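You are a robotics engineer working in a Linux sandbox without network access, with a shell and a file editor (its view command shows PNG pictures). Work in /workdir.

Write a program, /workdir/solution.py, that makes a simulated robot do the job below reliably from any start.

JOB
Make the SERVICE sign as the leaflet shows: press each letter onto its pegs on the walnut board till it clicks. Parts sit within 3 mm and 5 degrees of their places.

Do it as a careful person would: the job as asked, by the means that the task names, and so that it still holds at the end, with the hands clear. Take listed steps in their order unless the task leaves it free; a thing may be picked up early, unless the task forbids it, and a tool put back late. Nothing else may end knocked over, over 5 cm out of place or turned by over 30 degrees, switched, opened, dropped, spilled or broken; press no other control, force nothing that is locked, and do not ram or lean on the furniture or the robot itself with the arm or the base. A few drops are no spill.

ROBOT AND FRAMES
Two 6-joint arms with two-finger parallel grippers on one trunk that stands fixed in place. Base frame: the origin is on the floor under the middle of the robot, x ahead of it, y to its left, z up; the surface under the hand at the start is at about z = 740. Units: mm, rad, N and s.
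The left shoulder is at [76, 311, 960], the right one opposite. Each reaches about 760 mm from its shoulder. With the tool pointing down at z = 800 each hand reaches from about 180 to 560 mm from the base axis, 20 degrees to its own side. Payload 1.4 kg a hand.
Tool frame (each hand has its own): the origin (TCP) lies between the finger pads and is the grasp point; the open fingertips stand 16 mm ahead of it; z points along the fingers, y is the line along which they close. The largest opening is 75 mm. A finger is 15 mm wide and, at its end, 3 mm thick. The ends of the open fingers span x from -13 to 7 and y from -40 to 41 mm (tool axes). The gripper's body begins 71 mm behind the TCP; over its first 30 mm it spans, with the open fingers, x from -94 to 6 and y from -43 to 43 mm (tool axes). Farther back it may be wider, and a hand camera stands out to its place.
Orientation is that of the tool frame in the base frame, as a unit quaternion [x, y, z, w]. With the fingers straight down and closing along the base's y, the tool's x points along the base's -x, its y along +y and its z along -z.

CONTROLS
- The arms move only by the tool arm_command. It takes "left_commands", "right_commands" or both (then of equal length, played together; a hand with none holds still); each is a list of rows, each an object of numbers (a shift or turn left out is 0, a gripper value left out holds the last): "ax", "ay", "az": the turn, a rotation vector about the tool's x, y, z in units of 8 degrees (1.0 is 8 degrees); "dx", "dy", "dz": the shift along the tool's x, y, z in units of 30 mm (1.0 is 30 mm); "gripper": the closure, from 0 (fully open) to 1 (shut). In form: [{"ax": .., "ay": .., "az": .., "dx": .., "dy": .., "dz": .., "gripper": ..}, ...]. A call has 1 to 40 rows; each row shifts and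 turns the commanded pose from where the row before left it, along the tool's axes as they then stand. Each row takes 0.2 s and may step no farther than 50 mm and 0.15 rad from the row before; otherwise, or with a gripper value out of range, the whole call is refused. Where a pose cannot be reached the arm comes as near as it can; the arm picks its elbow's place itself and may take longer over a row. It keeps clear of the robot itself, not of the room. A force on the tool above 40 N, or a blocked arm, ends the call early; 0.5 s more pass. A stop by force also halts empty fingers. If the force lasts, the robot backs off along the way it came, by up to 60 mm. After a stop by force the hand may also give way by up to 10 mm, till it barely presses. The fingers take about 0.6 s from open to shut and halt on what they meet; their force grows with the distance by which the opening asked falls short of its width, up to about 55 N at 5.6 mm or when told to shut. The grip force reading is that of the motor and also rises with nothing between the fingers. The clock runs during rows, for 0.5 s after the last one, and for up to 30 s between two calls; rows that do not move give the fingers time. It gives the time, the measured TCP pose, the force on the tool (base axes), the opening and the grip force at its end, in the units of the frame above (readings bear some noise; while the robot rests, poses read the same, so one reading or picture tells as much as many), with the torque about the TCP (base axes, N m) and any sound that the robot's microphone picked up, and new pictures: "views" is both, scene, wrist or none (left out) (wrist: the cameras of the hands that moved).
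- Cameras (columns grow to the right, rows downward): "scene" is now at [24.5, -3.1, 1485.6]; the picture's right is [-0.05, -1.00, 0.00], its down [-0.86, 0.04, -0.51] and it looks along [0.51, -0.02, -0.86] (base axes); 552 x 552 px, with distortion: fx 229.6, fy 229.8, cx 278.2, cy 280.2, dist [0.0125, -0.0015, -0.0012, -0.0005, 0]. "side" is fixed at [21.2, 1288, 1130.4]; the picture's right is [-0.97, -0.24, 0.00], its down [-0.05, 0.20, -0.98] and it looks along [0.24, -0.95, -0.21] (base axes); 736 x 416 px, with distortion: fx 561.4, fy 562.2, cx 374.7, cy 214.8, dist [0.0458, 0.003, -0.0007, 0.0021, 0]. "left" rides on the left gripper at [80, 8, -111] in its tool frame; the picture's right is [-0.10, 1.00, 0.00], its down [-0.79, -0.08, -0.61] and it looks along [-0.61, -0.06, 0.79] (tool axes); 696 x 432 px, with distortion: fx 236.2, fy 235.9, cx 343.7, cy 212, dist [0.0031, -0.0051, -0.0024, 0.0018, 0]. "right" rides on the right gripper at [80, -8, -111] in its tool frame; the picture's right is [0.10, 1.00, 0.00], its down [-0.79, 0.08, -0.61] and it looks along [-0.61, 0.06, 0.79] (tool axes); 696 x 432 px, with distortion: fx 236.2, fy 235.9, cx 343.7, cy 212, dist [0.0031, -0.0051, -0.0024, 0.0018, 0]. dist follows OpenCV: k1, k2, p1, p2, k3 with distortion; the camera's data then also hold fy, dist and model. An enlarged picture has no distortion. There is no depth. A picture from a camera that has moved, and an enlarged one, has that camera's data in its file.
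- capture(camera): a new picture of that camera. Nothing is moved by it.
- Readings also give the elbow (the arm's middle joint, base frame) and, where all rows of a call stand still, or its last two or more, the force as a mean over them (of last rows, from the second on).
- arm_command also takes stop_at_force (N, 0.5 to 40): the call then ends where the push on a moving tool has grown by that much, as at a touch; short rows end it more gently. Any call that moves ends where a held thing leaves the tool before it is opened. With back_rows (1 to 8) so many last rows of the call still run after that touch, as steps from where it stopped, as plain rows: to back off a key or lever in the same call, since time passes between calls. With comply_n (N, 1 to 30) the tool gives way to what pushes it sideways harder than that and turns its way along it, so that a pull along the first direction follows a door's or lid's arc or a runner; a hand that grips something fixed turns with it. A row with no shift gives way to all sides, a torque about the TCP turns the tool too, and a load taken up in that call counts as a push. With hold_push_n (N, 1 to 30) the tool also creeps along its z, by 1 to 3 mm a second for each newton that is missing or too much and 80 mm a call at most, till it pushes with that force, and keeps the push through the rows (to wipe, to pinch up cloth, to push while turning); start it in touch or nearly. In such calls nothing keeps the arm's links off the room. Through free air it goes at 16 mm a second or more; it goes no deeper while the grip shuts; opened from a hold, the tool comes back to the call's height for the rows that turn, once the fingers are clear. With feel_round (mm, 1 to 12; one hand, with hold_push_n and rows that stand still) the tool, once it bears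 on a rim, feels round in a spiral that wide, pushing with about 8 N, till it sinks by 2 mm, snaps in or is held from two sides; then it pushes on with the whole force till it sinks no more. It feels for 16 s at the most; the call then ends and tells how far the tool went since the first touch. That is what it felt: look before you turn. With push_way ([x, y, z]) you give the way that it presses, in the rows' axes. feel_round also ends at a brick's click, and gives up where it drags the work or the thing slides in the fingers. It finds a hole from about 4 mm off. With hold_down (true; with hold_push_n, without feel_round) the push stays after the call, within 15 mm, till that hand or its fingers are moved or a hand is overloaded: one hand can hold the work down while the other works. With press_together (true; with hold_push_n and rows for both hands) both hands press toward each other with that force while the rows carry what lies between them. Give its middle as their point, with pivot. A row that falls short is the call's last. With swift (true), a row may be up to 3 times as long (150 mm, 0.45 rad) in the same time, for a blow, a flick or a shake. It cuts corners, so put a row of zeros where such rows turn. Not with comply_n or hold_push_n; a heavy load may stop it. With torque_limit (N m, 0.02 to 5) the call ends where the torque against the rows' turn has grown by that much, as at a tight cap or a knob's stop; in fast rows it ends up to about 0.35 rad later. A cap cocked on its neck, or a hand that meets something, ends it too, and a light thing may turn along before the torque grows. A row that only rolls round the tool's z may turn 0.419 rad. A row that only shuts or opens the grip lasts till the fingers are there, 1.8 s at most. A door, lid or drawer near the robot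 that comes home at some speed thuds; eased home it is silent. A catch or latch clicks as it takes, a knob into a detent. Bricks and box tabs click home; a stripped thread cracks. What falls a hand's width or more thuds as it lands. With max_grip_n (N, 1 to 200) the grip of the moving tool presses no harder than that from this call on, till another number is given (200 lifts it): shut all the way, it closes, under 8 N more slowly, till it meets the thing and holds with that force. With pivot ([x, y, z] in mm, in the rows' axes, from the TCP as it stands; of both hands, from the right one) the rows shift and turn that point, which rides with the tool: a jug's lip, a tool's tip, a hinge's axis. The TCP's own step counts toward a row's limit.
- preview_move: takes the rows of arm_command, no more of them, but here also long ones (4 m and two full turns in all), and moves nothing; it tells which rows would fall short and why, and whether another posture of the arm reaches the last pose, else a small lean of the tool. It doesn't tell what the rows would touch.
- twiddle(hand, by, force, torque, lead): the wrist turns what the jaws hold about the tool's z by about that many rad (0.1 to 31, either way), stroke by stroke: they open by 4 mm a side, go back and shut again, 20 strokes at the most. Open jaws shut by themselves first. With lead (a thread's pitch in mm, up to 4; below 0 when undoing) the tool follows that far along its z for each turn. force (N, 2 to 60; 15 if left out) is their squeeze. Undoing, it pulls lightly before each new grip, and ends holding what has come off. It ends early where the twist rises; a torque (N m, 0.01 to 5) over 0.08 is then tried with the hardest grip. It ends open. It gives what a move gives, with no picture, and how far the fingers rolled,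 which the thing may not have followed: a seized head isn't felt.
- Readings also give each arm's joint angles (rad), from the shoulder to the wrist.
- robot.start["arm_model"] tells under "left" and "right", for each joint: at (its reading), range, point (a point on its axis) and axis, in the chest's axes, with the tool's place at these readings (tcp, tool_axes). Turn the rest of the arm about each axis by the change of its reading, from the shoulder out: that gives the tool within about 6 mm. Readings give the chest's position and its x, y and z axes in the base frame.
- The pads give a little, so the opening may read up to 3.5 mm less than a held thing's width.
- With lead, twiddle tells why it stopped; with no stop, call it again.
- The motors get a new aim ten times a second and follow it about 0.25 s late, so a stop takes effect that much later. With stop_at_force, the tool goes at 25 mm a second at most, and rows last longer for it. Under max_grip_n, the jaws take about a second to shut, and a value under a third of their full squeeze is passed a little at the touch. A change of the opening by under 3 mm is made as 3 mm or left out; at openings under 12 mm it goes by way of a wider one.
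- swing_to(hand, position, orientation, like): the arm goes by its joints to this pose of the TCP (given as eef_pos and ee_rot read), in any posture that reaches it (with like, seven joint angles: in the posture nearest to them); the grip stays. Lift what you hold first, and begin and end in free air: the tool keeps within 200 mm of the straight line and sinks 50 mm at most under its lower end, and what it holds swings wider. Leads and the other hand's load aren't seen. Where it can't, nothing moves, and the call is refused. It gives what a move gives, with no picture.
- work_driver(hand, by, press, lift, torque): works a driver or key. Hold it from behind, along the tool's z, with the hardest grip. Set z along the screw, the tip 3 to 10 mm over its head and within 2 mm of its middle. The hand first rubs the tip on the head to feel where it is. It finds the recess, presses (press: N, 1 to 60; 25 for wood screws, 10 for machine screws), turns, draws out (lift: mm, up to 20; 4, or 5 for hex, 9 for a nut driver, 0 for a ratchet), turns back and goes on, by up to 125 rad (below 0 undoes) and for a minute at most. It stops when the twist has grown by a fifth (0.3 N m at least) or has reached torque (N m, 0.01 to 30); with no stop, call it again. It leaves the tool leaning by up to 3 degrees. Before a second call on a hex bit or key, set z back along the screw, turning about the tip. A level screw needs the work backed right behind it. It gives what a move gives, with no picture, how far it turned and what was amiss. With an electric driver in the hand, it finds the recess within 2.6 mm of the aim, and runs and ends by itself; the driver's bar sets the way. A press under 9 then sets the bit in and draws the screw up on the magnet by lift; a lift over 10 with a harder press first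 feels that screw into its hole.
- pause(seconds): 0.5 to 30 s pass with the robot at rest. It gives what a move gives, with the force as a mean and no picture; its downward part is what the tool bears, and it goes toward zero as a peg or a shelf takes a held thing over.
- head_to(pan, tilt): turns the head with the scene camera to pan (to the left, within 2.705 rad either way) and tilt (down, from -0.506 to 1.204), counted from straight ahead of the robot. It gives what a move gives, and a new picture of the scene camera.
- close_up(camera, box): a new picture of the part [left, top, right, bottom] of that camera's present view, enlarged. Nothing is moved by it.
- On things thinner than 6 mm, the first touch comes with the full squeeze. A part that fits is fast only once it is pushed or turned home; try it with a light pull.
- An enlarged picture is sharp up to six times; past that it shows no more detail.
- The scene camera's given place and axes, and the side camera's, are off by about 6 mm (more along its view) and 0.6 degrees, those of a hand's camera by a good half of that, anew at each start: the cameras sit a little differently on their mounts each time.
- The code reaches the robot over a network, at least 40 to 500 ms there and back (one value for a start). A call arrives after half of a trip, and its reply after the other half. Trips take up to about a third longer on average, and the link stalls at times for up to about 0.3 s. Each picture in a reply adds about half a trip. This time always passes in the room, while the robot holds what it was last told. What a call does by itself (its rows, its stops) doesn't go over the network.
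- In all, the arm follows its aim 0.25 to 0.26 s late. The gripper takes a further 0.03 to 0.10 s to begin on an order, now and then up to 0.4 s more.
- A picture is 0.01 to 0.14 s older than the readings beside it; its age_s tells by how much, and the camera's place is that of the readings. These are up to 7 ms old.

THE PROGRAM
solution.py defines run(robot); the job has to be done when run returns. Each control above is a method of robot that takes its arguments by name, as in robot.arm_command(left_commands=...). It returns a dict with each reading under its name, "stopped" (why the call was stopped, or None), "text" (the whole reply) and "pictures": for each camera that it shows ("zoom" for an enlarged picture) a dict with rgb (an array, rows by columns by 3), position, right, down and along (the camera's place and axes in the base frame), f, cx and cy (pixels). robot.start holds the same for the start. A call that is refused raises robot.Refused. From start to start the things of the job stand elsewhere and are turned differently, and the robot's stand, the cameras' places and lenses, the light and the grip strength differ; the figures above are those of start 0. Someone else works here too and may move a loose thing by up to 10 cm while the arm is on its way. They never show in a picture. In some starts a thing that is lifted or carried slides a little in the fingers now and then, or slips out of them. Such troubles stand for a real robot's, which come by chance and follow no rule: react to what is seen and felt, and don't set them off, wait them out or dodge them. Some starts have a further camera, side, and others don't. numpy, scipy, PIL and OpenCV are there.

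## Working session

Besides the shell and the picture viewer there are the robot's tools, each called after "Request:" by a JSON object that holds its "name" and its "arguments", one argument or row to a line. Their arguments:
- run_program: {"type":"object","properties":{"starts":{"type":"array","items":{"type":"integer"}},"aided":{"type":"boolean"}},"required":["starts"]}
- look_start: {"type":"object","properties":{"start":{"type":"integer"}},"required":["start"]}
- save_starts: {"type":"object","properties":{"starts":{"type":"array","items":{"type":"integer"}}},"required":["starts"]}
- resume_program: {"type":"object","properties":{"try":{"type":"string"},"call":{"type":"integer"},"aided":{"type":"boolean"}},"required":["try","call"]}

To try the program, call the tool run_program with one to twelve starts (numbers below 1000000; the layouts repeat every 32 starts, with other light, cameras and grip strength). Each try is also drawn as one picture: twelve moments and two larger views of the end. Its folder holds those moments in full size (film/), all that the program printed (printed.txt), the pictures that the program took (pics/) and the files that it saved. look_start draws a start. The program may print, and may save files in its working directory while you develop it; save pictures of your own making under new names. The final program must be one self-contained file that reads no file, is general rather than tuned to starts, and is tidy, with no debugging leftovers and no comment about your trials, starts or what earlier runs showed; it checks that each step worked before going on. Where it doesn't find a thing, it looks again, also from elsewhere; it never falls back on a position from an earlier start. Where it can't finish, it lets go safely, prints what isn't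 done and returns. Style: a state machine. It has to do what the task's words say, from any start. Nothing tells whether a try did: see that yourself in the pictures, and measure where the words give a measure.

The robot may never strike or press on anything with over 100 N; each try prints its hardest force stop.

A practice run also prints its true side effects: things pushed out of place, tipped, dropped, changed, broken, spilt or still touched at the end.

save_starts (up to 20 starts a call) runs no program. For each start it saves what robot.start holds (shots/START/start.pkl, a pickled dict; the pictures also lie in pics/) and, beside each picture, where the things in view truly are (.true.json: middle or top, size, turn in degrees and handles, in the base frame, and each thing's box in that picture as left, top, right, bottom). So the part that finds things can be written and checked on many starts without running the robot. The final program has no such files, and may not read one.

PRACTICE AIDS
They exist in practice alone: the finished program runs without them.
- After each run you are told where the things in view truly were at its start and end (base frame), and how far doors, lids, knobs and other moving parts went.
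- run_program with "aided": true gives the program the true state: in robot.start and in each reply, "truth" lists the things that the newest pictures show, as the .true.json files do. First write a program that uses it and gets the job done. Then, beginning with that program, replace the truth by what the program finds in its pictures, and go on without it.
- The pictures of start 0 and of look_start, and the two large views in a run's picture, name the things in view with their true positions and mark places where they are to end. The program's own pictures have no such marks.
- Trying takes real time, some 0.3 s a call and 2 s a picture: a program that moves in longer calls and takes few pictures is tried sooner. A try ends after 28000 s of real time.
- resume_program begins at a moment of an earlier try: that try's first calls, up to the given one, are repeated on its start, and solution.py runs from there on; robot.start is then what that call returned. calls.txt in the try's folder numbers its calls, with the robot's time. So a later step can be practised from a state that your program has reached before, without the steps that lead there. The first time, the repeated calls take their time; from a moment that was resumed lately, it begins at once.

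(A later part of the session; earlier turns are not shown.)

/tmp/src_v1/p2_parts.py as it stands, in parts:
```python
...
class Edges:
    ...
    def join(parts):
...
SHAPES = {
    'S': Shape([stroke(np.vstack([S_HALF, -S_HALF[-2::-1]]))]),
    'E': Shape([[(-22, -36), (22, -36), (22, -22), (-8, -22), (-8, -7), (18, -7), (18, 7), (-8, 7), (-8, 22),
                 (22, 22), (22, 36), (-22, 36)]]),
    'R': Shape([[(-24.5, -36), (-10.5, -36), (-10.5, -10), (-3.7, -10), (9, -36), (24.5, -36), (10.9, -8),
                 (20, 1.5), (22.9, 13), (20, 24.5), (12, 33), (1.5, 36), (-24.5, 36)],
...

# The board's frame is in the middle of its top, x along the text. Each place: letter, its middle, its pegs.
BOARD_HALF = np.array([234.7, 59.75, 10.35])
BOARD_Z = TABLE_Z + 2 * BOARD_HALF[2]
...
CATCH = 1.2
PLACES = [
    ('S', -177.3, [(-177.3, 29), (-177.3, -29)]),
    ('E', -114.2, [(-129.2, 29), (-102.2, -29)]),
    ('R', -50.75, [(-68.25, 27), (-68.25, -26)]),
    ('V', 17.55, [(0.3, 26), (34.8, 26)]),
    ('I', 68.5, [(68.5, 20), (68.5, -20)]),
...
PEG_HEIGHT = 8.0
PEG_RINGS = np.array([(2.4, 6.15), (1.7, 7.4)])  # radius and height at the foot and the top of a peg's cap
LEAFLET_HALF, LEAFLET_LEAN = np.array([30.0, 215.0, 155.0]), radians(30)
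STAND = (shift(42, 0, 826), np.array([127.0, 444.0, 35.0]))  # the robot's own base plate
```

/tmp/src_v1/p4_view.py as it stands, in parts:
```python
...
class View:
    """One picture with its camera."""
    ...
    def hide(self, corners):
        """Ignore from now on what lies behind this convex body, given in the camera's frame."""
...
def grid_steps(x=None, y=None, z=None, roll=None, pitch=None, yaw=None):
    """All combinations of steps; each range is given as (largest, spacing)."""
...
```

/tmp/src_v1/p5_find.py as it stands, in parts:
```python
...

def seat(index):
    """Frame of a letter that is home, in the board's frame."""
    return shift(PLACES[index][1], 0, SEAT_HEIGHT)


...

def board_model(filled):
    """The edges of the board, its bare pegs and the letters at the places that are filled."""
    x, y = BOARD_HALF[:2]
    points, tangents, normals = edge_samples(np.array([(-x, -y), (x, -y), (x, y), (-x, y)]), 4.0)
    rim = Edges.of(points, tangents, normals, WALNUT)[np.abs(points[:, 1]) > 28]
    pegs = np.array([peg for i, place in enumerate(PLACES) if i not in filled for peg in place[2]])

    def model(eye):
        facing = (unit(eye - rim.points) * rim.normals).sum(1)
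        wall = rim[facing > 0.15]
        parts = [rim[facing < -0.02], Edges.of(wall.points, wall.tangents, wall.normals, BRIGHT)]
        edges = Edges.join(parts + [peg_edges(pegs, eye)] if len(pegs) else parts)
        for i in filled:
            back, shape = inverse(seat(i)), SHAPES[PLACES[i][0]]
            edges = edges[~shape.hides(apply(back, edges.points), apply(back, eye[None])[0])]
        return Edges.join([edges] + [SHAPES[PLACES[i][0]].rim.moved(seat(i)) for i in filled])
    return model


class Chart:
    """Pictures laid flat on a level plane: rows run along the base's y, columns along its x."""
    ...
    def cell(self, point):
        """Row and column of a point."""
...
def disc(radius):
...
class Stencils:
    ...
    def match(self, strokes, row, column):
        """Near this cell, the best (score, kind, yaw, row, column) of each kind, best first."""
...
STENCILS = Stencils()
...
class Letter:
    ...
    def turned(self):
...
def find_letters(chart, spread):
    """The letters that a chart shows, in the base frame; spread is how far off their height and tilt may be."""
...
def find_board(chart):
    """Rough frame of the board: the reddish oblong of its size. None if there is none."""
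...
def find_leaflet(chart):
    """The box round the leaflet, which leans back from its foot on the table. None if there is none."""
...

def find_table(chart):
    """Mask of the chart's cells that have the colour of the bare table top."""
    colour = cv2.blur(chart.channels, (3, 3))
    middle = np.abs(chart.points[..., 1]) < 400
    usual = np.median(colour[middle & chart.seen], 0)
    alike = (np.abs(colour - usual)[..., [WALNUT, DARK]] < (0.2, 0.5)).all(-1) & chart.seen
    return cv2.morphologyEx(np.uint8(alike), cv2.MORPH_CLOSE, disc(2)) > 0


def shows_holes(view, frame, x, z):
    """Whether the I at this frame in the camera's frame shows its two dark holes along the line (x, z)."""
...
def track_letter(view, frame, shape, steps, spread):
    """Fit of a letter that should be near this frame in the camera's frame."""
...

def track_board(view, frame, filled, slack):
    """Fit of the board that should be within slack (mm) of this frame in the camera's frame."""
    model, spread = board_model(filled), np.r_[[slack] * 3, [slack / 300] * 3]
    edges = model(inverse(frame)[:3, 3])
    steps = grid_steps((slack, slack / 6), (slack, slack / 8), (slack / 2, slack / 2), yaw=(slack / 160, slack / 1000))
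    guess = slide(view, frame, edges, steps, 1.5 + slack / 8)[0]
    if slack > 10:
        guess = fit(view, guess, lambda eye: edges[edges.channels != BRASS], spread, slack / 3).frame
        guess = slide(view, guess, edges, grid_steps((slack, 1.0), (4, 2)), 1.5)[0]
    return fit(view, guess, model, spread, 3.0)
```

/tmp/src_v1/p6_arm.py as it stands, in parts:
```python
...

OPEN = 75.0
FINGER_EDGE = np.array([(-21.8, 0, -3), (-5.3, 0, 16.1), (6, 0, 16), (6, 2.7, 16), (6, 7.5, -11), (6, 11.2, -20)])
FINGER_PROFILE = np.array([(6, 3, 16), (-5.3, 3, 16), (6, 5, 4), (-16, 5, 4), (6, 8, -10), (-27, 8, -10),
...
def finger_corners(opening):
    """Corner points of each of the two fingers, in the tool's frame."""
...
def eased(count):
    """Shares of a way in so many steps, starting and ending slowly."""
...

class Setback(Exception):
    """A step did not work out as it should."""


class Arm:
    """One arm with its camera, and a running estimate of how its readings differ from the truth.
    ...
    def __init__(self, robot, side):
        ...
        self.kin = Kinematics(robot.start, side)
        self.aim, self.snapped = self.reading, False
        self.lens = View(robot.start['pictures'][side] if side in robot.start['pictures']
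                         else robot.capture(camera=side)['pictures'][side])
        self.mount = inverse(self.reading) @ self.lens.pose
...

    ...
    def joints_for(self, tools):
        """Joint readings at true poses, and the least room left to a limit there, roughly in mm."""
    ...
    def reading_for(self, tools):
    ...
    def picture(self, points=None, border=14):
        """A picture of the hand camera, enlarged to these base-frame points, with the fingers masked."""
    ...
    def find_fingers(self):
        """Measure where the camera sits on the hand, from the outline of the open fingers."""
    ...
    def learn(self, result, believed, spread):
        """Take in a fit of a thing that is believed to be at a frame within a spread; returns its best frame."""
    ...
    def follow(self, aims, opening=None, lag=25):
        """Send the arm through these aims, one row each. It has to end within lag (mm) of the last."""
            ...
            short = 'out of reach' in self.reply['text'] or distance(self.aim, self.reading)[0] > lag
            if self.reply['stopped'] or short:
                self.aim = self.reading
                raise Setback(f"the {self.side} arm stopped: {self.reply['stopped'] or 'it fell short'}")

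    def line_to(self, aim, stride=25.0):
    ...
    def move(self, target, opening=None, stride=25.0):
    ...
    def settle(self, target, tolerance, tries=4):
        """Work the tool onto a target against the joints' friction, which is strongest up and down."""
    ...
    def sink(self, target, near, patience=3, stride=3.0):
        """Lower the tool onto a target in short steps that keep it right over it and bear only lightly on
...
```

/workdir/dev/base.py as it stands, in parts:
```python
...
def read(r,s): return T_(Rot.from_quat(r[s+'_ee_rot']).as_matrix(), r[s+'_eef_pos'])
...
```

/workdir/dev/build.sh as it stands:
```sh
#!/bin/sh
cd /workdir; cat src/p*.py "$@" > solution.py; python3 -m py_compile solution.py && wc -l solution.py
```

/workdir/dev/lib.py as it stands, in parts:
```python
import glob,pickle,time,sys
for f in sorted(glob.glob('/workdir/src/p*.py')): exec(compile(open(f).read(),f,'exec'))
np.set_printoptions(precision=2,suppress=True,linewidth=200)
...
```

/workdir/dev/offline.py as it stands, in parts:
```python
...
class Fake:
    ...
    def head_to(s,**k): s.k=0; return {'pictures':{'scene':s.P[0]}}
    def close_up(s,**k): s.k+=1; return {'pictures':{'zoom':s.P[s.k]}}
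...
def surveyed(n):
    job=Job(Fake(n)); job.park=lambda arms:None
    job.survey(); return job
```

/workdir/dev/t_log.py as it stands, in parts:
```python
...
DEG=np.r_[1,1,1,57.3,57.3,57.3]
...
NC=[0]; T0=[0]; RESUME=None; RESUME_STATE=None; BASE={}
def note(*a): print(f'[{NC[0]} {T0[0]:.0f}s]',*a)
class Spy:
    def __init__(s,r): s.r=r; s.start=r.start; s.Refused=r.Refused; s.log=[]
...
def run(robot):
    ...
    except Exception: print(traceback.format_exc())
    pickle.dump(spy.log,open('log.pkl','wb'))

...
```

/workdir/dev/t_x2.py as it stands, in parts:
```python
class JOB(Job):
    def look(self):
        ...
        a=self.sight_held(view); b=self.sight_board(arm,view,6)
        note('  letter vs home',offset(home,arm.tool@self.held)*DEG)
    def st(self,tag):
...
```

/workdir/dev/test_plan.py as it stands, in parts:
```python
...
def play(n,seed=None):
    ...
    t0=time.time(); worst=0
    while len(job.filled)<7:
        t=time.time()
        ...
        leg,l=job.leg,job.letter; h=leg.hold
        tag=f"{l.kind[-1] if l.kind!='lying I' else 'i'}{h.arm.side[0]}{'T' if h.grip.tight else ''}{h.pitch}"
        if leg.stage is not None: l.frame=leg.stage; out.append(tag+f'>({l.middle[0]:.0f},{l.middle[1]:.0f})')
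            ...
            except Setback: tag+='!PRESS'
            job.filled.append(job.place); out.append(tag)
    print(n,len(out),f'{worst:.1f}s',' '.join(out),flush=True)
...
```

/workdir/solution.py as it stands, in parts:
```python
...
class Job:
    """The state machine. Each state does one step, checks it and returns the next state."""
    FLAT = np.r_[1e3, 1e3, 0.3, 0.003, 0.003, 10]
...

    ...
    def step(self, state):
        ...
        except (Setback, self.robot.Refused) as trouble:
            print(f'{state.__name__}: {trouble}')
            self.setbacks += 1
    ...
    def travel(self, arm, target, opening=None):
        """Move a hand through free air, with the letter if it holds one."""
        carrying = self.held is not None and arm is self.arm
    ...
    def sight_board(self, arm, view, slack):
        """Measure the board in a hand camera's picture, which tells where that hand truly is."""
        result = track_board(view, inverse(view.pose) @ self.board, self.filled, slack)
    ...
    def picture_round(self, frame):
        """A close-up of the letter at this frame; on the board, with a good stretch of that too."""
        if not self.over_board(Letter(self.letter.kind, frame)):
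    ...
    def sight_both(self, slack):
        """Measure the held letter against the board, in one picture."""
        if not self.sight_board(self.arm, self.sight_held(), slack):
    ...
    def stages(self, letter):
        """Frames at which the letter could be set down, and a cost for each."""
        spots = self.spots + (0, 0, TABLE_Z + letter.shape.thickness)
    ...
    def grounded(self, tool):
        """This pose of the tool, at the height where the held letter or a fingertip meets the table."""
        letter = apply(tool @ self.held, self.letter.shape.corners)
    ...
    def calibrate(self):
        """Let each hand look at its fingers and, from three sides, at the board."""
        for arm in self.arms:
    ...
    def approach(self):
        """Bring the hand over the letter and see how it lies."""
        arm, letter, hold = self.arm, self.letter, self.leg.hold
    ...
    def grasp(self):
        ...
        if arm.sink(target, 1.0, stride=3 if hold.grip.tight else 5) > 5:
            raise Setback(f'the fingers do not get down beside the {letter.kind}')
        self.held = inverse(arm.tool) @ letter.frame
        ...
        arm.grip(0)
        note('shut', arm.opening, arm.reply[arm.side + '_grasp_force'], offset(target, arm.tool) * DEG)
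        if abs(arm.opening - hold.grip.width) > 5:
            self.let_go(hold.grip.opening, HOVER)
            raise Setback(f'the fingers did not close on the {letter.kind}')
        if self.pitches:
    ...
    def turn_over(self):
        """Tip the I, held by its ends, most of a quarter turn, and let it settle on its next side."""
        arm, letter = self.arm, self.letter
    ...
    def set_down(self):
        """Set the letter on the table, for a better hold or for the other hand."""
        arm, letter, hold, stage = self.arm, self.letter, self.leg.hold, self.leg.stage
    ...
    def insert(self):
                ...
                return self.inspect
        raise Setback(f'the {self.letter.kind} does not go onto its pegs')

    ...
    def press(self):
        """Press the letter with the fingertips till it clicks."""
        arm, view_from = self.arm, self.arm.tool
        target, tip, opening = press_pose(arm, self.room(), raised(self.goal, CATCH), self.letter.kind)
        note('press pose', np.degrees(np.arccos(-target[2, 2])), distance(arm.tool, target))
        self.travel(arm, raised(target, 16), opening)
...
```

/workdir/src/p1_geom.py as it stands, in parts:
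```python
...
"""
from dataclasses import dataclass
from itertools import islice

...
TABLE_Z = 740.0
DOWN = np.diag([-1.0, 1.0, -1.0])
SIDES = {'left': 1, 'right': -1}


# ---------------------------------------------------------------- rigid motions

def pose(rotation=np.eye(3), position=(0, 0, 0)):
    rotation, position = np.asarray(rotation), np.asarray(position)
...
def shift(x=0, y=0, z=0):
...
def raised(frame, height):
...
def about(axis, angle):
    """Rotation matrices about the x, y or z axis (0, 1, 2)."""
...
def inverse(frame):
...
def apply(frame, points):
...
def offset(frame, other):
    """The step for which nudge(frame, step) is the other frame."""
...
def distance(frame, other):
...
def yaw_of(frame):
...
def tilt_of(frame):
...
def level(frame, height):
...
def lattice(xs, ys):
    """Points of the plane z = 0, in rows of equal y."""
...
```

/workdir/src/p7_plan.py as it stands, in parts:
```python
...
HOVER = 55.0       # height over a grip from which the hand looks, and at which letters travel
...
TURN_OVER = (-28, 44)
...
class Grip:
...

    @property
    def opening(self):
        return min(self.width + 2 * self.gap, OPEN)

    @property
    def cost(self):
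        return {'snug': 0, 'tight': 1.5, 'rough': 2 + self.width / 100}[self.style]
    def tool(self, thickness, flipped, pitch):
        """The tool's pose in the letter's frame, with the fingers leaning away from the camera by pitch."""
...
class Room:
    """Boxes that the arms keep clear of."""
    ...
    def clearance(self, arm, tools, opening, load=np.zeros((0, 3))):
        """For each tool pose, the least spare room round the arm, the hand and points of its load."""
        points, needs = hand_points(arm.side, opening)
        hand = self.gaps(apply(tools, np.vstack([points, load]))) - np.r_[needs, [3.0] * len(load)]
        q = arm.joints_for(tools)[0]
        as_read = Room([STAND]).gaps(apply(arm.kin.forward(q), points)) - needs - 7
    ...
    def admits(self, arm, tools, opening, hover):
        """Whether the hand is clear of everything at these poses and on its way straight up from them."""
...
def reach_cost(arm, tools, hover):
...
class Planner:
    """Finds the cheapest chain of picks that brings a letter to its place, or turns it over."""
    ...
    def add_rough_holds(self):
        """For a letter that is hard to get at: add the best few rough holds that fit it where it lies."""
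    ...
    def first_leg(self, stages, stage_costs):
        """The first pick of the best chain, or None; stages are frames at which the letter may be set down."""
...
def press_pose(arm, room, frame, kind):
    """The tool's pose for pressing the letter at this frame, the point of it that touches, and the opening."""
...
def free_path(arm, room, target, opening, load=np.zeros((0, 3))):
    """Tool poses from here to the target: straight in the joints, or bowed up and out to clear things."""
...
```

```bash
cd /workdir; cat > src/p8_job.py <<'E'
# ---------------------------------------------------------------- the job

def note(*a):
    pass


AREA = (150, -720), (1000, 720)
LYING, TILTED = (8, 8, 1.5, 0.01, 0.01, 0.2), (10, 10, 8, 0.15, 0.15, 0.2)
ON_TABLE = (1e3, 1e3, 0.3, 0.003, 0.003, 10)


class Job:
    """The state machine. Each state does one step, checks it and returns the next state."""
    MOST_VISITS = 24  # to any one state, for any one letter

    def __init__(self, robot):
        self.robot = robot
        self.arms = [Arm(robot, side) for side in SIDES]
        self.board = self.head_mount = self.leaflet = self.spots = None
        self.letters, self.place, self.calibrated = [], 0, False
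        self.leg = self.pitches = None
        self.visits, self.failures = Counter(), []

    def step(self, state):
        self.visits[state.__name__] += 1
        if self.visits[state.__name__] > self.MOST_VISITS:
            state = self.finish
        try:
            return state()
        except (Setback, self.robot.Refused) as trouble:
            print(f'{state.__name__}: {trouble}')
            return None if state == self.finish else self.recover

    # -- what the states know

    @property
    def arm(self):
        return self.leg.hold.arm

    @property
    def letter(self):
        return self.leg.letter

    @property
    def goal(self):
        return self.board @ seat(self.place)

    @property
    def seated(self):
        return [Letter(PLACES[i][0], self.board @ seat(i)) for i in range(self.place)]

    def room(self, without=None):
        boxes = [STAND] + [letter.box for letter in self.letters + self.seated if letter is not without]
        if self.board is not None:
            boxes += [(self.board @ shift(*middle), half) for middle, half in BOARD_BOXES]
        return Room(boxes + [self.leaflet] if self.leaflet else boxes)

    def off_board(self, frame):
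        """How far this frame's origin is outside the board's outline."""
        return (np.abs((inverse(self.board) @ frame)[:2, 3]) - BOARD_HALF[:2]).max()

    def on_pegs(self):
        turns = (0, np.pi) if self.letter.kind in SYMMETRIC else (0,)
        steps = (offset(self.goal, self.letter.frame @ pose(about(2, angle))) for angle in turns)
        return not self.letter.turned and any(
            np.hypot(*step[:2]) < 2.5 and step[2] < CATCH + 2.5 and np.linalg.norm(step[3:]) < 0.07 for step in steps)

    def can_take(self, tool, opening, hover):
        """Whether the working hand can get to this pose from above."""
        clear = self.room(self.letter).admits(self.arm, tool, opening, hover)
        return clear and self.arm.joints_for(np.array([tool, raised(tool, hover)]))[1].min() > 1.5

    def stages(self, letter):
        """Frames at which the letter could be set down, and a cost for each."""
        spots = self.spots + (0, 0, TABLE_Z + letter.shape.thickness)
        gaps = self.room(letter).gaps(spots - (0, 0, 5))
        spots, gaps = spots[gaps > 56], gaps[gaps > 56]
        detour = np.linalg.norm(spots - (letter.middle + self.goal[:3, 3]) / 2, axis=1)
        edge = np.exp((250 - spots[:, 0]) / 30) + np.exp((np.abs(spots[:, 1]) - 600) / 60)
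        costs = 0.5 * np.exp((56 - gaps) / 20) + detour / 2500 + 0.4 * edge
        yaws = radians(np.arange(0, 360, 22.5))
        return pose(about(2, yaws), spots[:, None]).reshape(-1, 4, 4), np.repeat(costs, len(yaws))

    def grounded(self, tool):
        """This pose of the tool, at the height where the held letter or a fingertip meets the table."""
        letter = apply(tool @ self.arm.held, self.letter.shape.corners)
        fingers = apply(tool, np.vstack(finger_corners(self.arm.opening)))
        return raised(tool, TABLE_Z - min(letter[:, 2].min(), fingers[:, 2].min() - 1))

    # -- moves that the states share

    def travel(self, arm, target, opening=None):
        """Move a hand through free air, with the letter if it holds one."""
        carrying = arm.held is not None
        load = apply(arm.held, self.letter.shape.corners) if carrying else np.zeros((0, 3))
        room = self.room(self.letter if carrying else None)
        path, spare = free_path(arm, room, target, max(opening or 0, arm.opening), load)
        note('travel', arm.side, target[:3, 3], len(path), round(spare, 1))
        arm.follow(arm.reading_for(path), opening)
        arm.settle(target, 4, 2)

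    def park(self, arms):
        for arm in arms:
            if distance(arm.tool, arm.home)[0] > 40:
                self.travel(arm, arm.home, OPEN)

    def let_go(self, opening, height):
        self.arm.held = None
        self.arm.grip(opening)
        self.arm.move(raised(self.arm.tool, height), stride=12)

    # -- looks that the states share

    def head_views(self, pan):
        """The head camera's picture of the table, and close-ups of its left, middle and right."""
        whole = View(self.robot.head_to(pan=pan, tilt=1.05)['pictures']['scene'])
        corners = lattice([170, 830], [-660, 660]).reshape(-1, 3) + (0, 0, TABLE_Z)
        pixels = whole.pixels(apply(inverse(whole.pose), corners))
        low, high = pixels.min(0), pixels.max(0)
        size = max(high[1] - low[1], (high[0] - low[0] + 80) / 3)
        top, views = (low[1] + high[1] - size) / 2, [whole]
        for left in np.linspace(low[0], high[0] - size, 3):
            box = np.clip([left, top, left + size, top + size], 0, np.tile(whole.size, 2)).astype(int)
            views.append(View(self.robot.close_up(camera='scene', box=box.tolist())['pictures']['zoom']))
        return views

    def loose_letters(self, views):
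        """The letters in these pictures that are not home: flat on the table, or on or against the board."""
        for view in views:
            for letter in self.seated:
                view.hide(apply(inverse(view.pose) @ letter.frame, letter.shape.corners))
        flat = find_letters(Chart(views, *AREA, TABLE_Z + 19), LYING)
        letters = [one for one in flat if self.off_board(one.frame) > 5]
        for letter in letters:
            letter.frame = level(letter.frame, TABLE_Z + letter.shape.thickness)
        for one in find_letters(Chart(views, *AREA, BOARD_Z + 20), TILTED) if self.leg else []:
            if all(np.linalg.norm((one.middle - other.middle)[:2]) > 32 for other in letters):
                letters.append(one)
        return letters

    def sight_board(self, arm, view, slack):
        """Measure the board in a hand camera's picture, which tells where that hand truly is."""
        result = track_board(view, inverse(view.pose) @ self.board, self.place, slack)
        note('board', round(result.share, 2), offset(self.board, view.pose @ result.frame) * DEG)
        if result.share < 0.5:
            return False
        arm.learn(result, self.board, np.r_[[0.05] * 3, [1e-4] * 3])
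        view.pose = arm.tool @ arm.mount
        return True

    def picture_round(self, frame):
        """A close-up of the letter at this frame; on the board, with a good stretch of that too."""
        corners = apply(frame, self.letter.shape.corners)
        if self.off_board(frame) > 5:
            return self.arm.picture(corners, 26)
        along = (inverse(self.board) @ frame)[0, 3]
        stretch = apply(self.board, lattice((along - 75, along + 75), (-60, 60)).reshape(-1, 3))
        return self.arm.picture(np.vstack([corners, stretch]), 6)

    def sight_letter(self, slack):
        """Measure the letter, which should lie within slack (mm) of where it is believed to; returns the picture."""
        arm, letter = self.arm, self.letter
        view = self.picture_round(letter.frame)
        found = find_again(view, letter, slack)
        if found is None:
            raise Setback(f'the {letter.kind} is not where it was')
        letter.kind, result = found
        letter.frame = view.pose @ result.frame
        flat = level(letter.frame, TABLE_Z + letter.shape.thickness)
        if tilt_of(letter.frame) < 0.1 and abs(letter.middle[2] - flat[2, 3]) < 12 and self.off_board(flat) > 5:
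            letter.frame = level(arm.learn(result, flat, ON_TABLE), flat[2, 3])
            view.pose = arm.tool @ arm.mount
        elif self.off_board(flat) < 5:
            view.hide(apply(result.frame, letter.shape.corners))
            self.sight_board(arm, view, 8)
            letter.frame = view.pose @ result.frame
        return view

    def sight_held(self):
        """Measure how the letter sits in the fingers. Returns the picture with the letter masked, or None."""
        arm, shape = self.arm, self.letter.shape
        view = self.picture_round(arm.tool @ arm.held)
        expected, heading = inverse(arm.mount) @ arm.held, about(2, radians(self.leg.hold.grip.degrees))
        for steps in (grid_steps((3, 1), (4, 1), (6, 2), yaw=(0.06, 0.03)),
                      grid_steps((4, 2), (12, 2), (12, 3), roll=(0.4, 0.08), yaw=(0.1, 0.1)),
                      grid_steps((14, 2), (14, 2), (4, 4), yaw=(0.7, 0.05))):
            steps = (steps.reshape(-1, 3) @ heading.T).reshape(-1, 6)
            result = track_letter(view, expected, shape, steps, (5, 8, 8, 0.2, 0.2, 0.2))
            note('held', round(result.share, 2), round(STENCILS.likeness(view, result.frame, self.letter.kind), 2), offset(expected, result.frame) * DEG)
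            if result.share > 0.7:
                arm.held = arm.mount @ result.frame
                view.hide(apply(result.frame, shape.corners))
                return view
        return None

    def sight_both(self, slack):
        """Measure the held letter against the board, in one picture."""
        view = self.sight_held()
        if view is None or not self.sight_board(self.arm, view, slack):
            raise Setback(f'the {self.letter.kind} and the board are not both seen')
        note('  letter vs home', offset(self.goal, self.arm.tool @ self.arm.held) * DEG)

    # -- the states

    def survey(self):
        """With the arms out of the way, map the table with the head camera."""
        self.park(self.arms)
        views = self.head_views(0.0 if self.board is not None else 0.2 * (self.visits['survey'] % 3 - 1))
        if self.board is None:
            self.board, self.head_mount = measure_board(views)
        for view in views:
            view.pose = view.pose @ self.head_mount
        self.letters = self.loose_letters(views)
        chart = Chart(views, *AREA, TABLE_Z)
        self.leaflet = self.leaflet or find_leaflet(chart)
        self.spots = find_spots(chart, self.letters)
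        note('survey', self.board[:3, 3], [(one.kind, one.middle.round().tolist()) for one in self.letters])
        return self.choose if self.calibrated else self.calibrate

    def calibrate(self):
        """Let each hand look at its fingers and, from three sides, at the board."""
        for arm in self.arms:
            side, slack, fingers_found = SIDES[arm.side], 30, False
            for back, y, heading, pitch in ((95, 230, -15, 0), (105, 90, 30, 15), (15, 170, -70, 5)):
                lean = about(2, radians(side * heading)) @ about(1, -radians(pitch)) @ DOWN
                target = pose(lean, (self.board[0, 3] - back, side * y, BOARD_Z + 110))
                if arm.joints_for(target)[1] > 5:
                    self.travel(arm, target, OPEN)
                    fingers_found = fingers_found or arm.find_fingers()
                    slack = 12 if self.sight_board(arm, arm.picture(), slack) else slack
            note('errors', fingers_found, arm.mount[:3, 3], np.degrees(arm.errors[:6]), arm.errors[6:9], np.degrees(arm.errors[9:12]))
            if slack > 12:
                raise Setback(f'the {arm.side} hand does not see the board')
            self.park([arm])
        self.calibrated = True
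        return self.choose

    def search(self):
        """Look for the next letter with the hand cameras, from several places."""
        for arm in self.arms:
            for x, y in ((290, 110), (300, 440), (480, 450), (490, 130)):
                heading = np.arctan2(SIDES[arm.side] * y - arm.kin.base[1], x - arm.kin.base[0])
                self.travel(arm, pose(about(2, heading) @ DOWN, (x, SIDES[arm.side] * y, TABLE_Z + 140)), OPEN)
                found = [one for one in self.loose_letters([arm.picture()]) if one.name == PLACES[self.place][0]]
                if found:
                    self.letters += found
                    return self.choose
            self.park([arm])
        return self.survey if self.visits['search'] < 3 else self.finish

    def choose(self):
        """Choose the letter for the next place, and how to pick it up."""
        if self.place == len(PLACES):
            return self.finish
        letters = [one for one in self.letters if one.name == PLACES[self.place][0]]
        if not letters:
            return self.search
        plans = []
        for rough in (False, True):
            for letter in letters:
                for angle in (0, np.pi) if letter.kind in SYMMETRIC else (0,):
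                    variant = replace(letter, frame=letter.frame @ pose(about(2, angle)))
                    planner = Planner(self.arms, self.room(letter), variant, self.goal, self.failures)
                    if rough:
                        planner.add_rough_holds()
                    leg = planner.first_leg(*self.stages(letter))
                    plans += [(leg, letter)] if leg else []
            if plans and min(leg.cost for leg, _ in plans) < 5:
                break
        if not plans:
            raise Setback(f'no hand can get at the {letters[0].kind}')
        self.leg, letter = min(plans, key=lambda plan: plan[0].cost)
        self.letters[self.letters.index(letter)] = self.letter
        note('PLAN', self.letter.kind, self.letter.middle, round(self.leg.cost, 2), self.arm.side, self.leg.hold.grip, self.leg.hold.flipped, self.leg.hold.pitch, None if self.leg.stage is None else (self.leg.stage[:2, 3], round(np.degrees(yaw_of(self.leg.stage)))))
        return self.approach

    def approach(self):
        """Bring the hand over the letter and see how it lies."""
        arm, letter, hold = self.arm, self.letter, self.leg.hold
        believed = letter.kind, letter.turned
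        self.park([other for other in self.arms if other is not arm])
        self.travel(arm, raised(letter.frame @ hold.tool, HOVER), OPEN)
        view = self.sight_letter(24)
        seen = inverse(view.pose) @ letter.frame
        if letter.kind == 'I':
            letter.face_down = shows_holes(view, seen, 0, 0)
        if self.on_pegs():
            return self.inspect
        if believed != (letter.kind, letter.turned):
            return self.choose
        if not self.can_take(raised(letter.frame @ hold.tool, 1), hold.grip.opening, HOVER):
            return self.choose
        self.pitches = None
        if letter.turned and self.leg.stage is None:
            near = np.sign(inverse(seen)[0, 3]) * letter.shape.half[0]
            towards = letter.face_down or shows_holes(view, seen, near, -letter.shape.half[2])
            self.pitches = TURN_OVER if towards else TURN_OVER[::-1]
            hold.tool = hold.grip.tool(letter.shape.thickness, hold.flipped, self.pitches[0])
            self.travel(arm, raised(letter.frame @ hold.tool, 30))
        return self.grasp

    def grasp(self):
        """Lower the fingers beside the letter, shut them and lift."""
        arm, letter, hold, grip = self.arm, self.letter, self.leg.hold, self.leg.hold.grip
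        self.failures.append(hold)
        over = letter.shape.thickness + 4
        arm.move(raised(letter.frame @ hold.tool, over), grip.opening)
        arm.settle(raised(letter.frame @ hold.tool, over), 2)
        self.sight_letter(6)
        target = letter.frame @ hold.tool
        narrow = grip.opening - grip.width < 12
        arm.settle(raised(target, over - 2), 0.8 if narrow else 2, 6)
        if arm.sink(target, 1.0, stride=3 if narrow else 5) > 5:
            raise Setback(f'the fingers do not get down beside the {letter.kind}')
        held = inverse(arm.tool) @ letter.frame
        held[1, 3] = inverse(hold.tool)[1, 3]
        arm.grip(0)
        note('shut', arm.opening, arm.reply[arm.side + '_grasp_force'], offset(target, arm.tool) * DEG)
        if not (EMPTY if grip.style == 'rough' else grip.width - 4.5) < arm.opening < grip.width + 2.5:
            self.let_go(grip.opening, HOVER)
            raise Setback(f'the fingers did not close on the {letter.kind}')
        self.failures.pop()
        arm.held, arm.snapped = held, False
        if self.pitches:
            return self.turn_over
        arm.move(raised(target, HOVER))
        return self.align if self.leg.stage is None else self.set_down

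    def turn_over(self):
        """Tip the I, held by its ends, most of a quarter turn, and let it settle on its next side."""
        arm, letter = self.arm, self.letter
        start, middle = raised(arm.tool, 12), shift(*(arm.held @ shift(z=-letter.shape.half[2]))[:3, 3])
        angles = radians(self.pitches[0] - self.pitches[1]) * eased(18)
        tools = start @ middle @ pose(about(1, angles)) @ inverse(middle)
        arm.move(start)
        arm.follow(arm.reading_for(tools))
        target = self.grounded(tools[-1])
        arm.settle(raised(target, 7), 2)
        arm.sink(raised(target, -1), 1.0, 2)
        note('turned', arm.opening, offset(target, arm.tool) * DEG)
        letter.kind, letter.face_down = 'lying I' if letter.kind == 'I' else 'I', False
        letter.frame = pose(letter.frame[:3, :3], (*(arm.tool @ middle)[:2, 3], TABLE_Z + letter.shape.thickness))
        self.let_go(OPEN, HOVER)
        return self.choose

    def unload(self):
        """Find a free place on the table for a letter that cannot go where it was meant to."""
        arm, hold = self.arm, self.leg.hold
        stages, costs = self.stages(self.letter)
        tools = stages @ hold.tool
        costs += reach_cost(arm, tools, HOVER) + np.linalg.norm(tools - arm.tool, axis=(1, 2)) / 500
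        for k in np.argsort(costs)[:400]:
            if self.can_take(tools[k], hold.grip.opening, HOVER):
                self.leg.stage = stages[k]
                return self.set_down
        return self.finish

    def set_down(self):
        """Set the letter on the table, for a better hold or for the other hand."""
        arm, letter, hold, stage = self.arm, self.letter, self.leg.hold, self.leg.stage
        self.travel(arm, raised(stage @ hold.tool, HOVER))
        seen = self.sight_held() is not None
        target = self.grounded(stage @ inverse(arm.held))
        if not self.can_take(raised(target, 3), hold.grip.opening, HOVER):
            target = self.grounded(stage @ hold.tool)
        arm.move(raised(target, 9 if seen else 40))
        if arm.sink(raised(target, -3), 1.0, 2, 3 if seen else 5) > 11 and self.visits['unload'] % 3 < 2:
            self.spots = self.spots[np.linalg.norm((self.spots - stage[:3, 3])[:, :2], axis=1) > 110]
            raise Setback(f'the {letter.kind} does not get down to the table')
        letter.frame = level(arm.tool @ arm.held, stage[2, 3])
        self.let_go(min(arm.opening + 2 * hold.grip.gap, OPEN), HOVER)
        return self.choose

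    def align(self):
        """Carry the letter over its place and line it up above the pegs."""
        self.travel(self.arm, raised(self.goal @ inverse(self.arm.held), 36))
        self.sight_both(10)
        return self.insert

    def insert(self):
        """Lower the letter onto its pegs and let go of it."""
        arm = self.arm
        for _ in range(4):
            if not self.can_take(raised(self.goal @ inverse(arm.held), 4), arm.opening + 6, 30):
                break
            arm.move(raised(self.goal @ inverse(arm.held), 14), stride=10)
            arm.settle(raised(self.goal @ inverse(arm.held), 13), 1.5)
            self.sight_both(6)
            arm.settle(raised(self.goal @ inverse(arm.held), 11), 0.8)
            if arm.sink(self.goal @ inverse(arm.held), CATCH + 1, 5) < 4.2:
                self.letter.frame = raised(self.goal, CATCH)
                self.let_go(self.leg.hold.grip.width + 9, 32)
                return self.inspect
        self.failures.append(self.leg.hold)
        raise Setback(f'the {self.letter.kind} does not go onto its pegs')

    def inspect(self):
        """See whether the letter is on its pegs. It is done once it has clicked, too."""
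        self.sight_letter(6)
        note('INSPECT', self.letter.kind, offset(self.goal, self.letter.frame) * DEG, self.arm.snapped)
        if not self.on_pegs():
            return self.choose
        if not any(arm.snapped for arm in self.arms):
            return self.press
        self.letters.remove(self.letter)
        self.place += 1
        self.visits.clear()
        self.failures.clear()
        for arm in self.arms:
            arm.snapped = False
        return self.choose

    def press(self):
        """Press the letter with the fingertips till it clicks."""
        arm, view_from = self.arm, self.arm.tool
        target, tip, opening = press_pose(arm, self.room(), raised(self.goal, CATCH), self.letter.kind)
        note('press pose', np.degrees(np.arccos(-target[2, 2])), distance(arm.tool, target))
        self.travel(arm, raised(target, 16), opening)
        arm.move(raised(target, 6), stride=10)
        arm.sink(raised(target, -2), 1.0, 2)
        arm.press(tip)
        arm.move(raised(target, 18), stride=12)
        self.travel(arm, view_from, OPEN)
        if not arm.snapped and self.visits['press'] >= 3:
            note('NO SNAP')
            arm.snapped = True
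        return self.inspect

    def recover(self):
        """After a setback: get the hands clear, then put down what they hold or look at the table again."""
        for arm in self.arms:
            rise = TABLE_Z + 75 - arm.tool[2, 3]
            if rise > 8 or self.room().clearance(arm, arm.tool, arm.opening) < 0:
                ways = np.array([shift(out, 0, max(rise, 15)) @ arm.tool for out in (0, 25, -25, 50)])
                room = np.minimum(self.room().clearance(arm, ways, arm.opening), arm.joints_for(ways)[1])
                ranked = np.argsort(-np.minimum(room, 3), kind='stable')
                arm.move(ways[ranked[self.stuck % len(ways)]], stride=12)
        return self.unload if any(arm.held is not None for arm in self.arms) else self.survey

    def finish(self):
        """Lay down a letter that is still in the hand, and take the hands away."""
        if self.leg and self.arm.held is not None:
            self.arm.sink(self.grounded(self.arm.tool), 1.0, 2, 6)
            self.let_go(self.leg.hold.grip.opening, HOVER)
        self.park(self.arms)


def run(robot):
    job = Job(robot)
    state = job.survey
    while state:
        state = job.step(state)
    missing = [place[0] for place in PLACES[job.place:]]
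    print(f"Not done: {', '.join(missing)} not pressed on." if missing else 'Done: the sign reads SERVICE.')
E
python3 - <<'E'
import re
def sub(f,a,b,n=1):
    p='/workdir/src/'+f; s=open(p).read(); assert a in s,(f,a); open(p,'w').write(s.replace(a,b) if n==0 else s.replace(a,b,n))
sub('p1_geom.py',"from dataclasses import dataclass\n","from collections import Counter\nfrom dataclasses import dataclass, replace\n")
sub('p1_geom.py',"SIDES = {'left': 1, 'right': -1}\n","SIDES = {'left': 1, 'right': -1}\n\n\nclass Setback(Exception):\n    \"\"\"A step did not work out as it should.\"\"\"\n")
sub('p6_arm.py','class Setback(Exception):\n    """A step did not work out as it should."""\n\n\n','')
sub('p2_parts.py',"\n# The board's frame","SYMMETRIC = ('S', 'I')  # these look and fit the same after half a turn\n\n# The board's frame")
sub('p2_parts.py',"LEAFLET_HALF,","""BOARD_BOXES = [((0, 0, -BOARD_HALF[2]), BOARD_HALF),  # middles and half sizes: the board, its clamps, its pegs
               *(((end * (BOARD_HALF[0] + 12), 0, 0), (24, 22, 9)) for end in (-1, 1)),
               *(((x, y, 0), (2.4, 2.4, PEG_HEIGHT)) for place in PLACES for x, y in place[2])]
LEAFLET_HALF,""")
sub('p5_find.py','''def board_model(filled):
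    """The edges of the board, its bare pegs and the letters at the places that are filled."""''','''def board_model(count):
    """The edges of the board, its bare pegs and its first so many letters."""''')
sub('p5_find.py',"    pegs = np.array([peg for i, place in enumerate(PLACES) if i not in filled for peg in place[2]])","    filled, pegs = range(count), np.array([peg for place in PLACES[count:] for peg in place[2]])")
sub('p5_find.py',"def track_board(view, frame, filled, slack):","def track_board(view, frame, count, slack):")
sub('p5_find.py',"board_model(filled), np.r_","board_model(count), np.r_")
sub('p5_find.py',"    @property\n    def turned(self):","    @property\n    def name(self):\n        return self.kind[-1]\n\n    @property\n    def turned(self):")
sub('p5_find.py','''def find_table(chart):
    """Mask of the chart's cells that have the colour of the bare table top."""''','''def find_spots(chart, letters):
    """Points of the table's plane that have only bare table top, or one of these letters, around them."""''')
sub('p5_find.py',"    return cv2.morphologyEx(np.uint8(alike), cv2.MORPH_CLOSE, disc(2)) > 0\n","""    bare = cv2.morphologyEx(np.uint8(alike), cv2.MORPH_CLOSE, disc(2))
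    for letter in letters:
        cv2.circle(bare, [int(v) for v in chart.cell(letter.middle)[::-1]], int(66 / chart.CELL), 1, -1)
    grid = lattice(np.arange(250, 660, 30.0), np.arange(-570, 571, 30.0)).reshape(-1, 3)
    return grid[cv2.distanceTransform(bare, cv2.DIST_L2, 5)[chart.cell(grid)] * chart.CELL > 60]
""")
s=open('/workdir/src/p5_find.py').read().rstrip('\n')+'''


def measure_board(views):
    """The board's frame from the head camera's pictures, and the error of that camera's pose that it reveals."""
    rough = find_board(Chart(views, *AREA, BOARD_Z))
    if rough is None:
        raise Setback('the board is not seen')
    view = views[2]
    result = track_board(view, inverse(view.pose) @ rough, 0, 24)
    note('head board', result.share)
    if result.share < 0.5:
        raise Setback('the board is not seen clearly')
    upright = view.pose.copy()
    upright[:3, :3] = level(view.pose @ result.frame, 0)[:3, :3] @ result.frame[:3, :3].T
    ray = (upright @ result.frame)[:3, 3] - upright[:3, 3]
    upright[:3, 3] += ray * (BOARD_Z - upright[2, 3] - ray[2]) / ray[2]
    return level(upright @ result.frame, BOARD_Z), inverse(view.pose) @ upright


def find_again(view, letter, slack):
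    """The kind and the fit of a letter that should lie within slack (mm) of its frame; None if it does not."""
    flat = grid_steps((slack, 2), (slack, 2), (slack / 3, slack / 3), yaw=(0.15, 0.05)), 0.04
    tilted = grid_steps((slack, 3), (slack, 3), (12, 6), (0.36, 0.18), (0.36, 0.18), (0.12, 0.12)), 0.2
    found = []
    for steps, tilt in (flat, tilted):
        for kind in (kind for kind in SHAPES if kind[-1] == letter.name):
            guess = inverse(view.pose) @ letter.frame @ shift(z=SHAPES[kind].thickness - letter.shape.thickness)
            result = track_letter(view, guess, SHAPES[kind], steps, (20, 20, slack / 3, tilt, tilt, 0.3))
            likeness = STENCILS.likeness(view, result.frame, kind)
            note('letter', kind, round(result.share, 2), round(likeness, 2), offset(guess, result.frame) * DEG)
            if result.share > 0.62 and likeness > 0.6 and abs(offset(guess, result.frame)[2]) < 24:
                found.append((result.share + likeness, kind, result))
        found.sort(key=lambda one: -one[0])
        if found and found[0][0] > 1.6:
            break
    return found[0][1:] if found else None


'''
s=s.replace("def seat(index):","AREA = (150, -720), (1000, 720)  # corners of the part of the room that is mapped\n\n\ndef seat(index):",1)
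open('/workdir/src/p5_find.py','w').write(s)
sub('p8_job.py',"AREA = (150, -720), (1000, 720)\n","")
sub('p6_arm.py',"OPEN = 75.0\n","OPEN, EMPTY = 75.0, 8.0  # fingers that shut to less than EMPTY hold nothing\n")
sub('p6_arm.py',"        self.aim, self.snapped = self.reading, False\n","        self.aim, self.snapped = self.reading, False\n        self.held = None  # the frame of the letter in the fingers, in the tool's frame\n")
sub('p6_arm.py',"""            if self.reply['stopped'] or short:
                self.aim = self.reading
                raise Setback(f"the {self.side} arm stopped: {self.reply['stopped'] or 'it fell short'}")
""","""            trouble = self.reply['stopped'] or short and 'it fell short'
            if trouble:
                self.aim = self.reading
            if self.held is not None and self.opening < EMPTY:
                self.held, trouble = None, 'the letter slipped out'
            if trouble:
                raise Setback(f'{self.side} arm: {trouble}')
""")
sub('p7_plan.py',"        hand = self.gaps(apply(tools, np.vstack([points, load]))) - np.r_[needs, [3.0] * len(load)]\n","        hand = apply(tools, np.vstack([points, load]))\n        hand = np.minimum(self.gaps(hand), hand[..., 2] - TABLE_Z) - np.r_[needs, [3.0] * len(load)]\n")
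sub('p8_job.py',"""                arm.move(ways[ranked[self.stuck % len(ways)]], stride=12)
""","""                self.retreats += 1
                arm.move(ways[ranked[(self.retreats - 1) // 2 % len(ways)]], stride=12)
                self.retreats = 0
""")
sub('p8_job.py',"self.visits, self.failures = Counter(), []","self.visits, self.failures, self.retreats = Counter(), [], 0")
E
python3 - <<'E'
s=open('/workdir/dev/test_plan.py').read()
s=s.replace("len(job.filled)<7","job.place<7").replace("job.filled.append(job.place)","job.place+=1").replace("'T' if h.grip.tight else ''","dict(snug='',tight='T',rough='R')[h.grip.style]")
open('/workdir/dev/test_plan.py','w').write(s)
s=open('/workdir/dev/offline.py').read()
s=s.replace("job.survey();","job.visits['survey']=1; job.survey();")
open('/workdir/dev/offline.py','w').write(s)
E
python3 dev/test_plan.py
```

```text
0 12 1.2s Sl10 El0 Rl48>(520,360) Rl10 Vr0 il-12>(430,420) ilT20~ Il0>(280,90) Ir0 Cl0>(280,30) Cr0 Er-12
1 10 1.2s Sr20 El10 Rr10 Vr20 irT20~ Ir0 Cl10>(280,120) Cr0 Er0>(280,-270) Er0
2 13 1.3s Sl0 El0>(370,360) El0 Rr20 Vr35>(550,-360) Vr0 ilR42>(370,360) ilT20~ Il20 Cl10>(280,90) Cr0 Er0>(400,-480) Er0
3 12 1.2s Sl0 El10 Rr20>(310,-90) Rl10 Vr-24>(310,-120) Vl20 il28>(340,-60) irT20~ Ir10 Cr10 Er28>(490,-450) Er0
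4 13 2.7s SrR42>(370,210) Sl10 El20 Rr48>(310,-120) Rr10 Vr10 il28>(370,210) ilT20~ Il0>(310,0) Ir0 Cl0>(310,30) Cr0 Er0
5 13 1.1s Sl0 Er20 Rr35>(310,-120) Rr10 Vr10 il20>(400,270) ilT20~ Il0>(310,30) Ir0 Cl10>(310,30) Cr0 ErT28>(310,-270) Er0
6 11 1.2s Sl10 Er20 Rr20 Vr10 il0>(370,390) ilT20~ Il20 Cl10>(280,90) Cr0 El20>(280,-60) Er0
7 13 1.2s Sl0 El28>(520,420) El0 Rr-12>(280,-60) Rl0 Vr10 il35>(490,420) ilT20~ Il10 Cl0>(280,90) Cr0 ErT35>(550,-390) Er0
8 11 1.0s Sl10 Er10 Rr-24>(280,-210) Rr0 Vr0 il0>(310,180) ilT20~ Ir-12 Cl0>(310,150) Cr0 Er20
9 11 1.1s Sl0 El0 Rr0 Vr20 il0>(400,300) ilT20~ Il0>(280,90) Ir0 Cl0>(280,90) Cr0 Er20
10 12 1.4s Sl35>(310,390) Sl0 El-12 Rl0 VrR35>(550,-360) Vr10 il0>(310,330) ilT20~ Il10 Cl20 Er35>(520,-420) Er0
11 13 1.2s Sl0 Er42>(340,240) El10 Rr20>(280,-150) Rr0 Vr10>(550,-450) Vr0 ilT20~ Il0>(280,-90) Ir0 Cr0 ErT28>(280,-180) Er0
12 14 1.2s Sl10 El0>(430,300) El10 Rr20 Vr42>(550,-450) Vr0 il0>(400,270) ilT20~ Il0>(280,30) Ir0 Cl-12>(280,0) Cr0 Er20>(280,-240) Er0
13 13 1.3s Sl0 El10 Rr20 Vr-24>(580,-330) Vr0 il0>(490,360) ilT20~ Il0>(280,60) Ir0 Cl0>(280,0) Cr0 ErT48>(550,-420) Er10
14 11 1.2s Sl0 El10 Rr10 Vr10 ilT20~ Il0>(310,120) Ir0 Cr0>(310,-90) Cr0 Er0>(310,-240) Er0
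15 12 1.3s Sl28>(550,210) Sl0 El10 Rr0 Vr0 ir35>(340,210) ilT20~ Il0>(280,0) Ir0 Cl0>(280,30) Cr0 Er-12
16 12 1.2s Sl0 El0>(370,420) El0 Rr48>(280,270) Rl0 Vr10 il56>(490,420) ilT20~ Il10 Cr20 Er20>(520,-420) Er0
17 13 1.3s Sl0 Er35>(280,0) El0 Rr10>(550,-390) Rr10 Vr10 ilT20~ Il0>(280,0) Ir0 Cl-12>(280,-30) Cr0 Er48>(550,-390) Er0
18 10 1.2s Sl0 El0 Rr0>(280,-90) Rl10 Vr10 ilT20~ Ir-12 Cl0>(280,90) Cr0 Er0
19 10 1.2s Sl10 El0>(520,450) El0 Rr20 Vr10 ilT20>(520,360) ilT20~ Il10 Cl20 Er-12
20 13 1.2s Sl0 Er10>(280,-210) Er10 Rr0 Vr0 il20>(460,270) ilT20~ Il0>(280,30) Ir0 Cl0>(280,60) Cr0 Er-24>(280,-180) Er0
21 12 1.0s Sl10 Er20>(310,-60) El10 Rr0>(310,-90) Rl10 Vr20 ilT20~ Il20 Cl10>(310,90) Cr10 ElT48>(310,60) Er0
22 12 1.2s Sl0 Er10 Rr-24>(280,-120) Rr10 Vr0 il0>(490,330) ilT20~ Il0>(280,60) Ir0 Cl0>(280,90) Cr0 Er0
23 13 1.3s Sl0 El10 Rr42>(310,0) Rl10 Vr0>(310,-120) Vr10 il0>(370,330) ilT20~ Il0>(310,90) Ir10 Cl28>(310,60) Cr10 Er0
24 11 1.1s Sl0 El0 Rr0>(310,-120) Rl10 Vl10 ilT20~ Il10 Cl0>(310,120) Cr10 Er20>(520,-390) Er10
25 12 1.1s Sl10 Er10 Rr10 Vr28>(550,-450) Vr0 il10>(430,330) ilT20~ Il0>(280,-60) Ir0 Cr0 El0>(280,0) Er0
26 13 1.2s Sl0 Er0>(280,-120) El0 Rr35>(310,90) Rl0 Vr-12>(280,0) Vl10 il0>(490,420) ilT20~ Il10 Cl20 ElT-12>(280,30) Er0
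27 10 1.0s Sl10 El20 Rr20 Vr20 il0>(400,300) ilT20~ Il0>(340,-30) Ir10 Cr10 SETBACK no hand can get at the E
28 13 1.4s Sl0 Er-12>(310,-90) El10 RrT35>(310,-60) Rl10 Vr10 irR42>(310,30) ilT20~ Ir10 Cl0>(310,60) Cr10 El35>(310,-60) Er0
29 15 1.1s Sl10 Er35>(310,-210) Er20 Rr0>(310,-210) Rr10 Vr42>(310,-270) Vr10 il10>(520,270) ilT20~ Il10>(310,30) Ir0 Cl0>(310,-30) Cr0 ElR52>(310,-60) Er0
30 14 1.3s Sl0 El20 Rr35>(310,-90) Rl10 Vr35>(310,-300) Vr10 il-12>(340,270) ilT20~ Il0>(310,90) Ir10 Cl0>(310,90) Cr10 Er10>(310,-300) Er0
31 10 1.2s Sl10 El10 Rl20 Vr10 ir28>(340,-150) irT20~ Ir0 ClT35>(310,0) Cr0 Er20
```

```bash
cd /workdir; python3 - <<'E'
s=open('dev/t_log.py').read()
s=s.replace("def note(*a): print(f'[{NC[0]} {T0[0]:.0f}s]',*a)\n","""import builtins
_NF=[None]
def note(*a):
    if _NF[0] is None: _NF[0]=open('notes.txt','w')
    builtins.print(f'[{NC[0]} {T0[0]:.0f}s]',*a,file=_NF[0],flush=True)
def print(*a): note('!!',*a)
""")
s=s.replace("    pickle.dump(spy.log","    builtins.print('placed',job.place); note('END placed',job.place)\n    pickle.dump(spy.log")
open('dev/t_log.py','w').write(s)
E
cat > dev/summ.py <<'E'
import sys,glob,re
for d in sorted(sum((glob.glob(f'/workdir/runs/{a}*') for a in sys.argv[1:]),[]),key=lambda d:(d.split('_start')[0],int(d.split('_start')[1]))):
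    try: L=open(d+'/notes.txt').read().split('\n')
    except OSError: continue
    out=[]
    for l in L:
        m=re.match(r'\[(\d+) (\d+)s\] (.*)',l)
        if not m: 
            if 'Error' in l: out.append('<<'+l+'>>')
            continue
        n,t,x=m.groups()
        if x.startswith('PLAN'):
            w=x.replace('lying I','i').split(); out.append(w[1]+('l' if ' left ' in x else 'r')+('R' if 'rough' in x else '')+('' if x.endswith('None') else '>'))
        elif x.startswith('!!'): out.append(f'<{n} {x[3:].replace("the held thing left the tool","LEFT").replace("the letter slipped out","SLIP").replace("the ","")[:70]}>')
        elif x.startswith('press pose'): out.append('p')
        elif x.startswith('NO SNAP'): out.append('NOSNAP')
        elif x.startswith('END'): out.append(f'END{x[-1]} {n}c {t}s')
    print(d.split('/')[-1],' '.join(out))
E
dev/build.sh dev/t_log.py
```

```text
1715 solution.py
```

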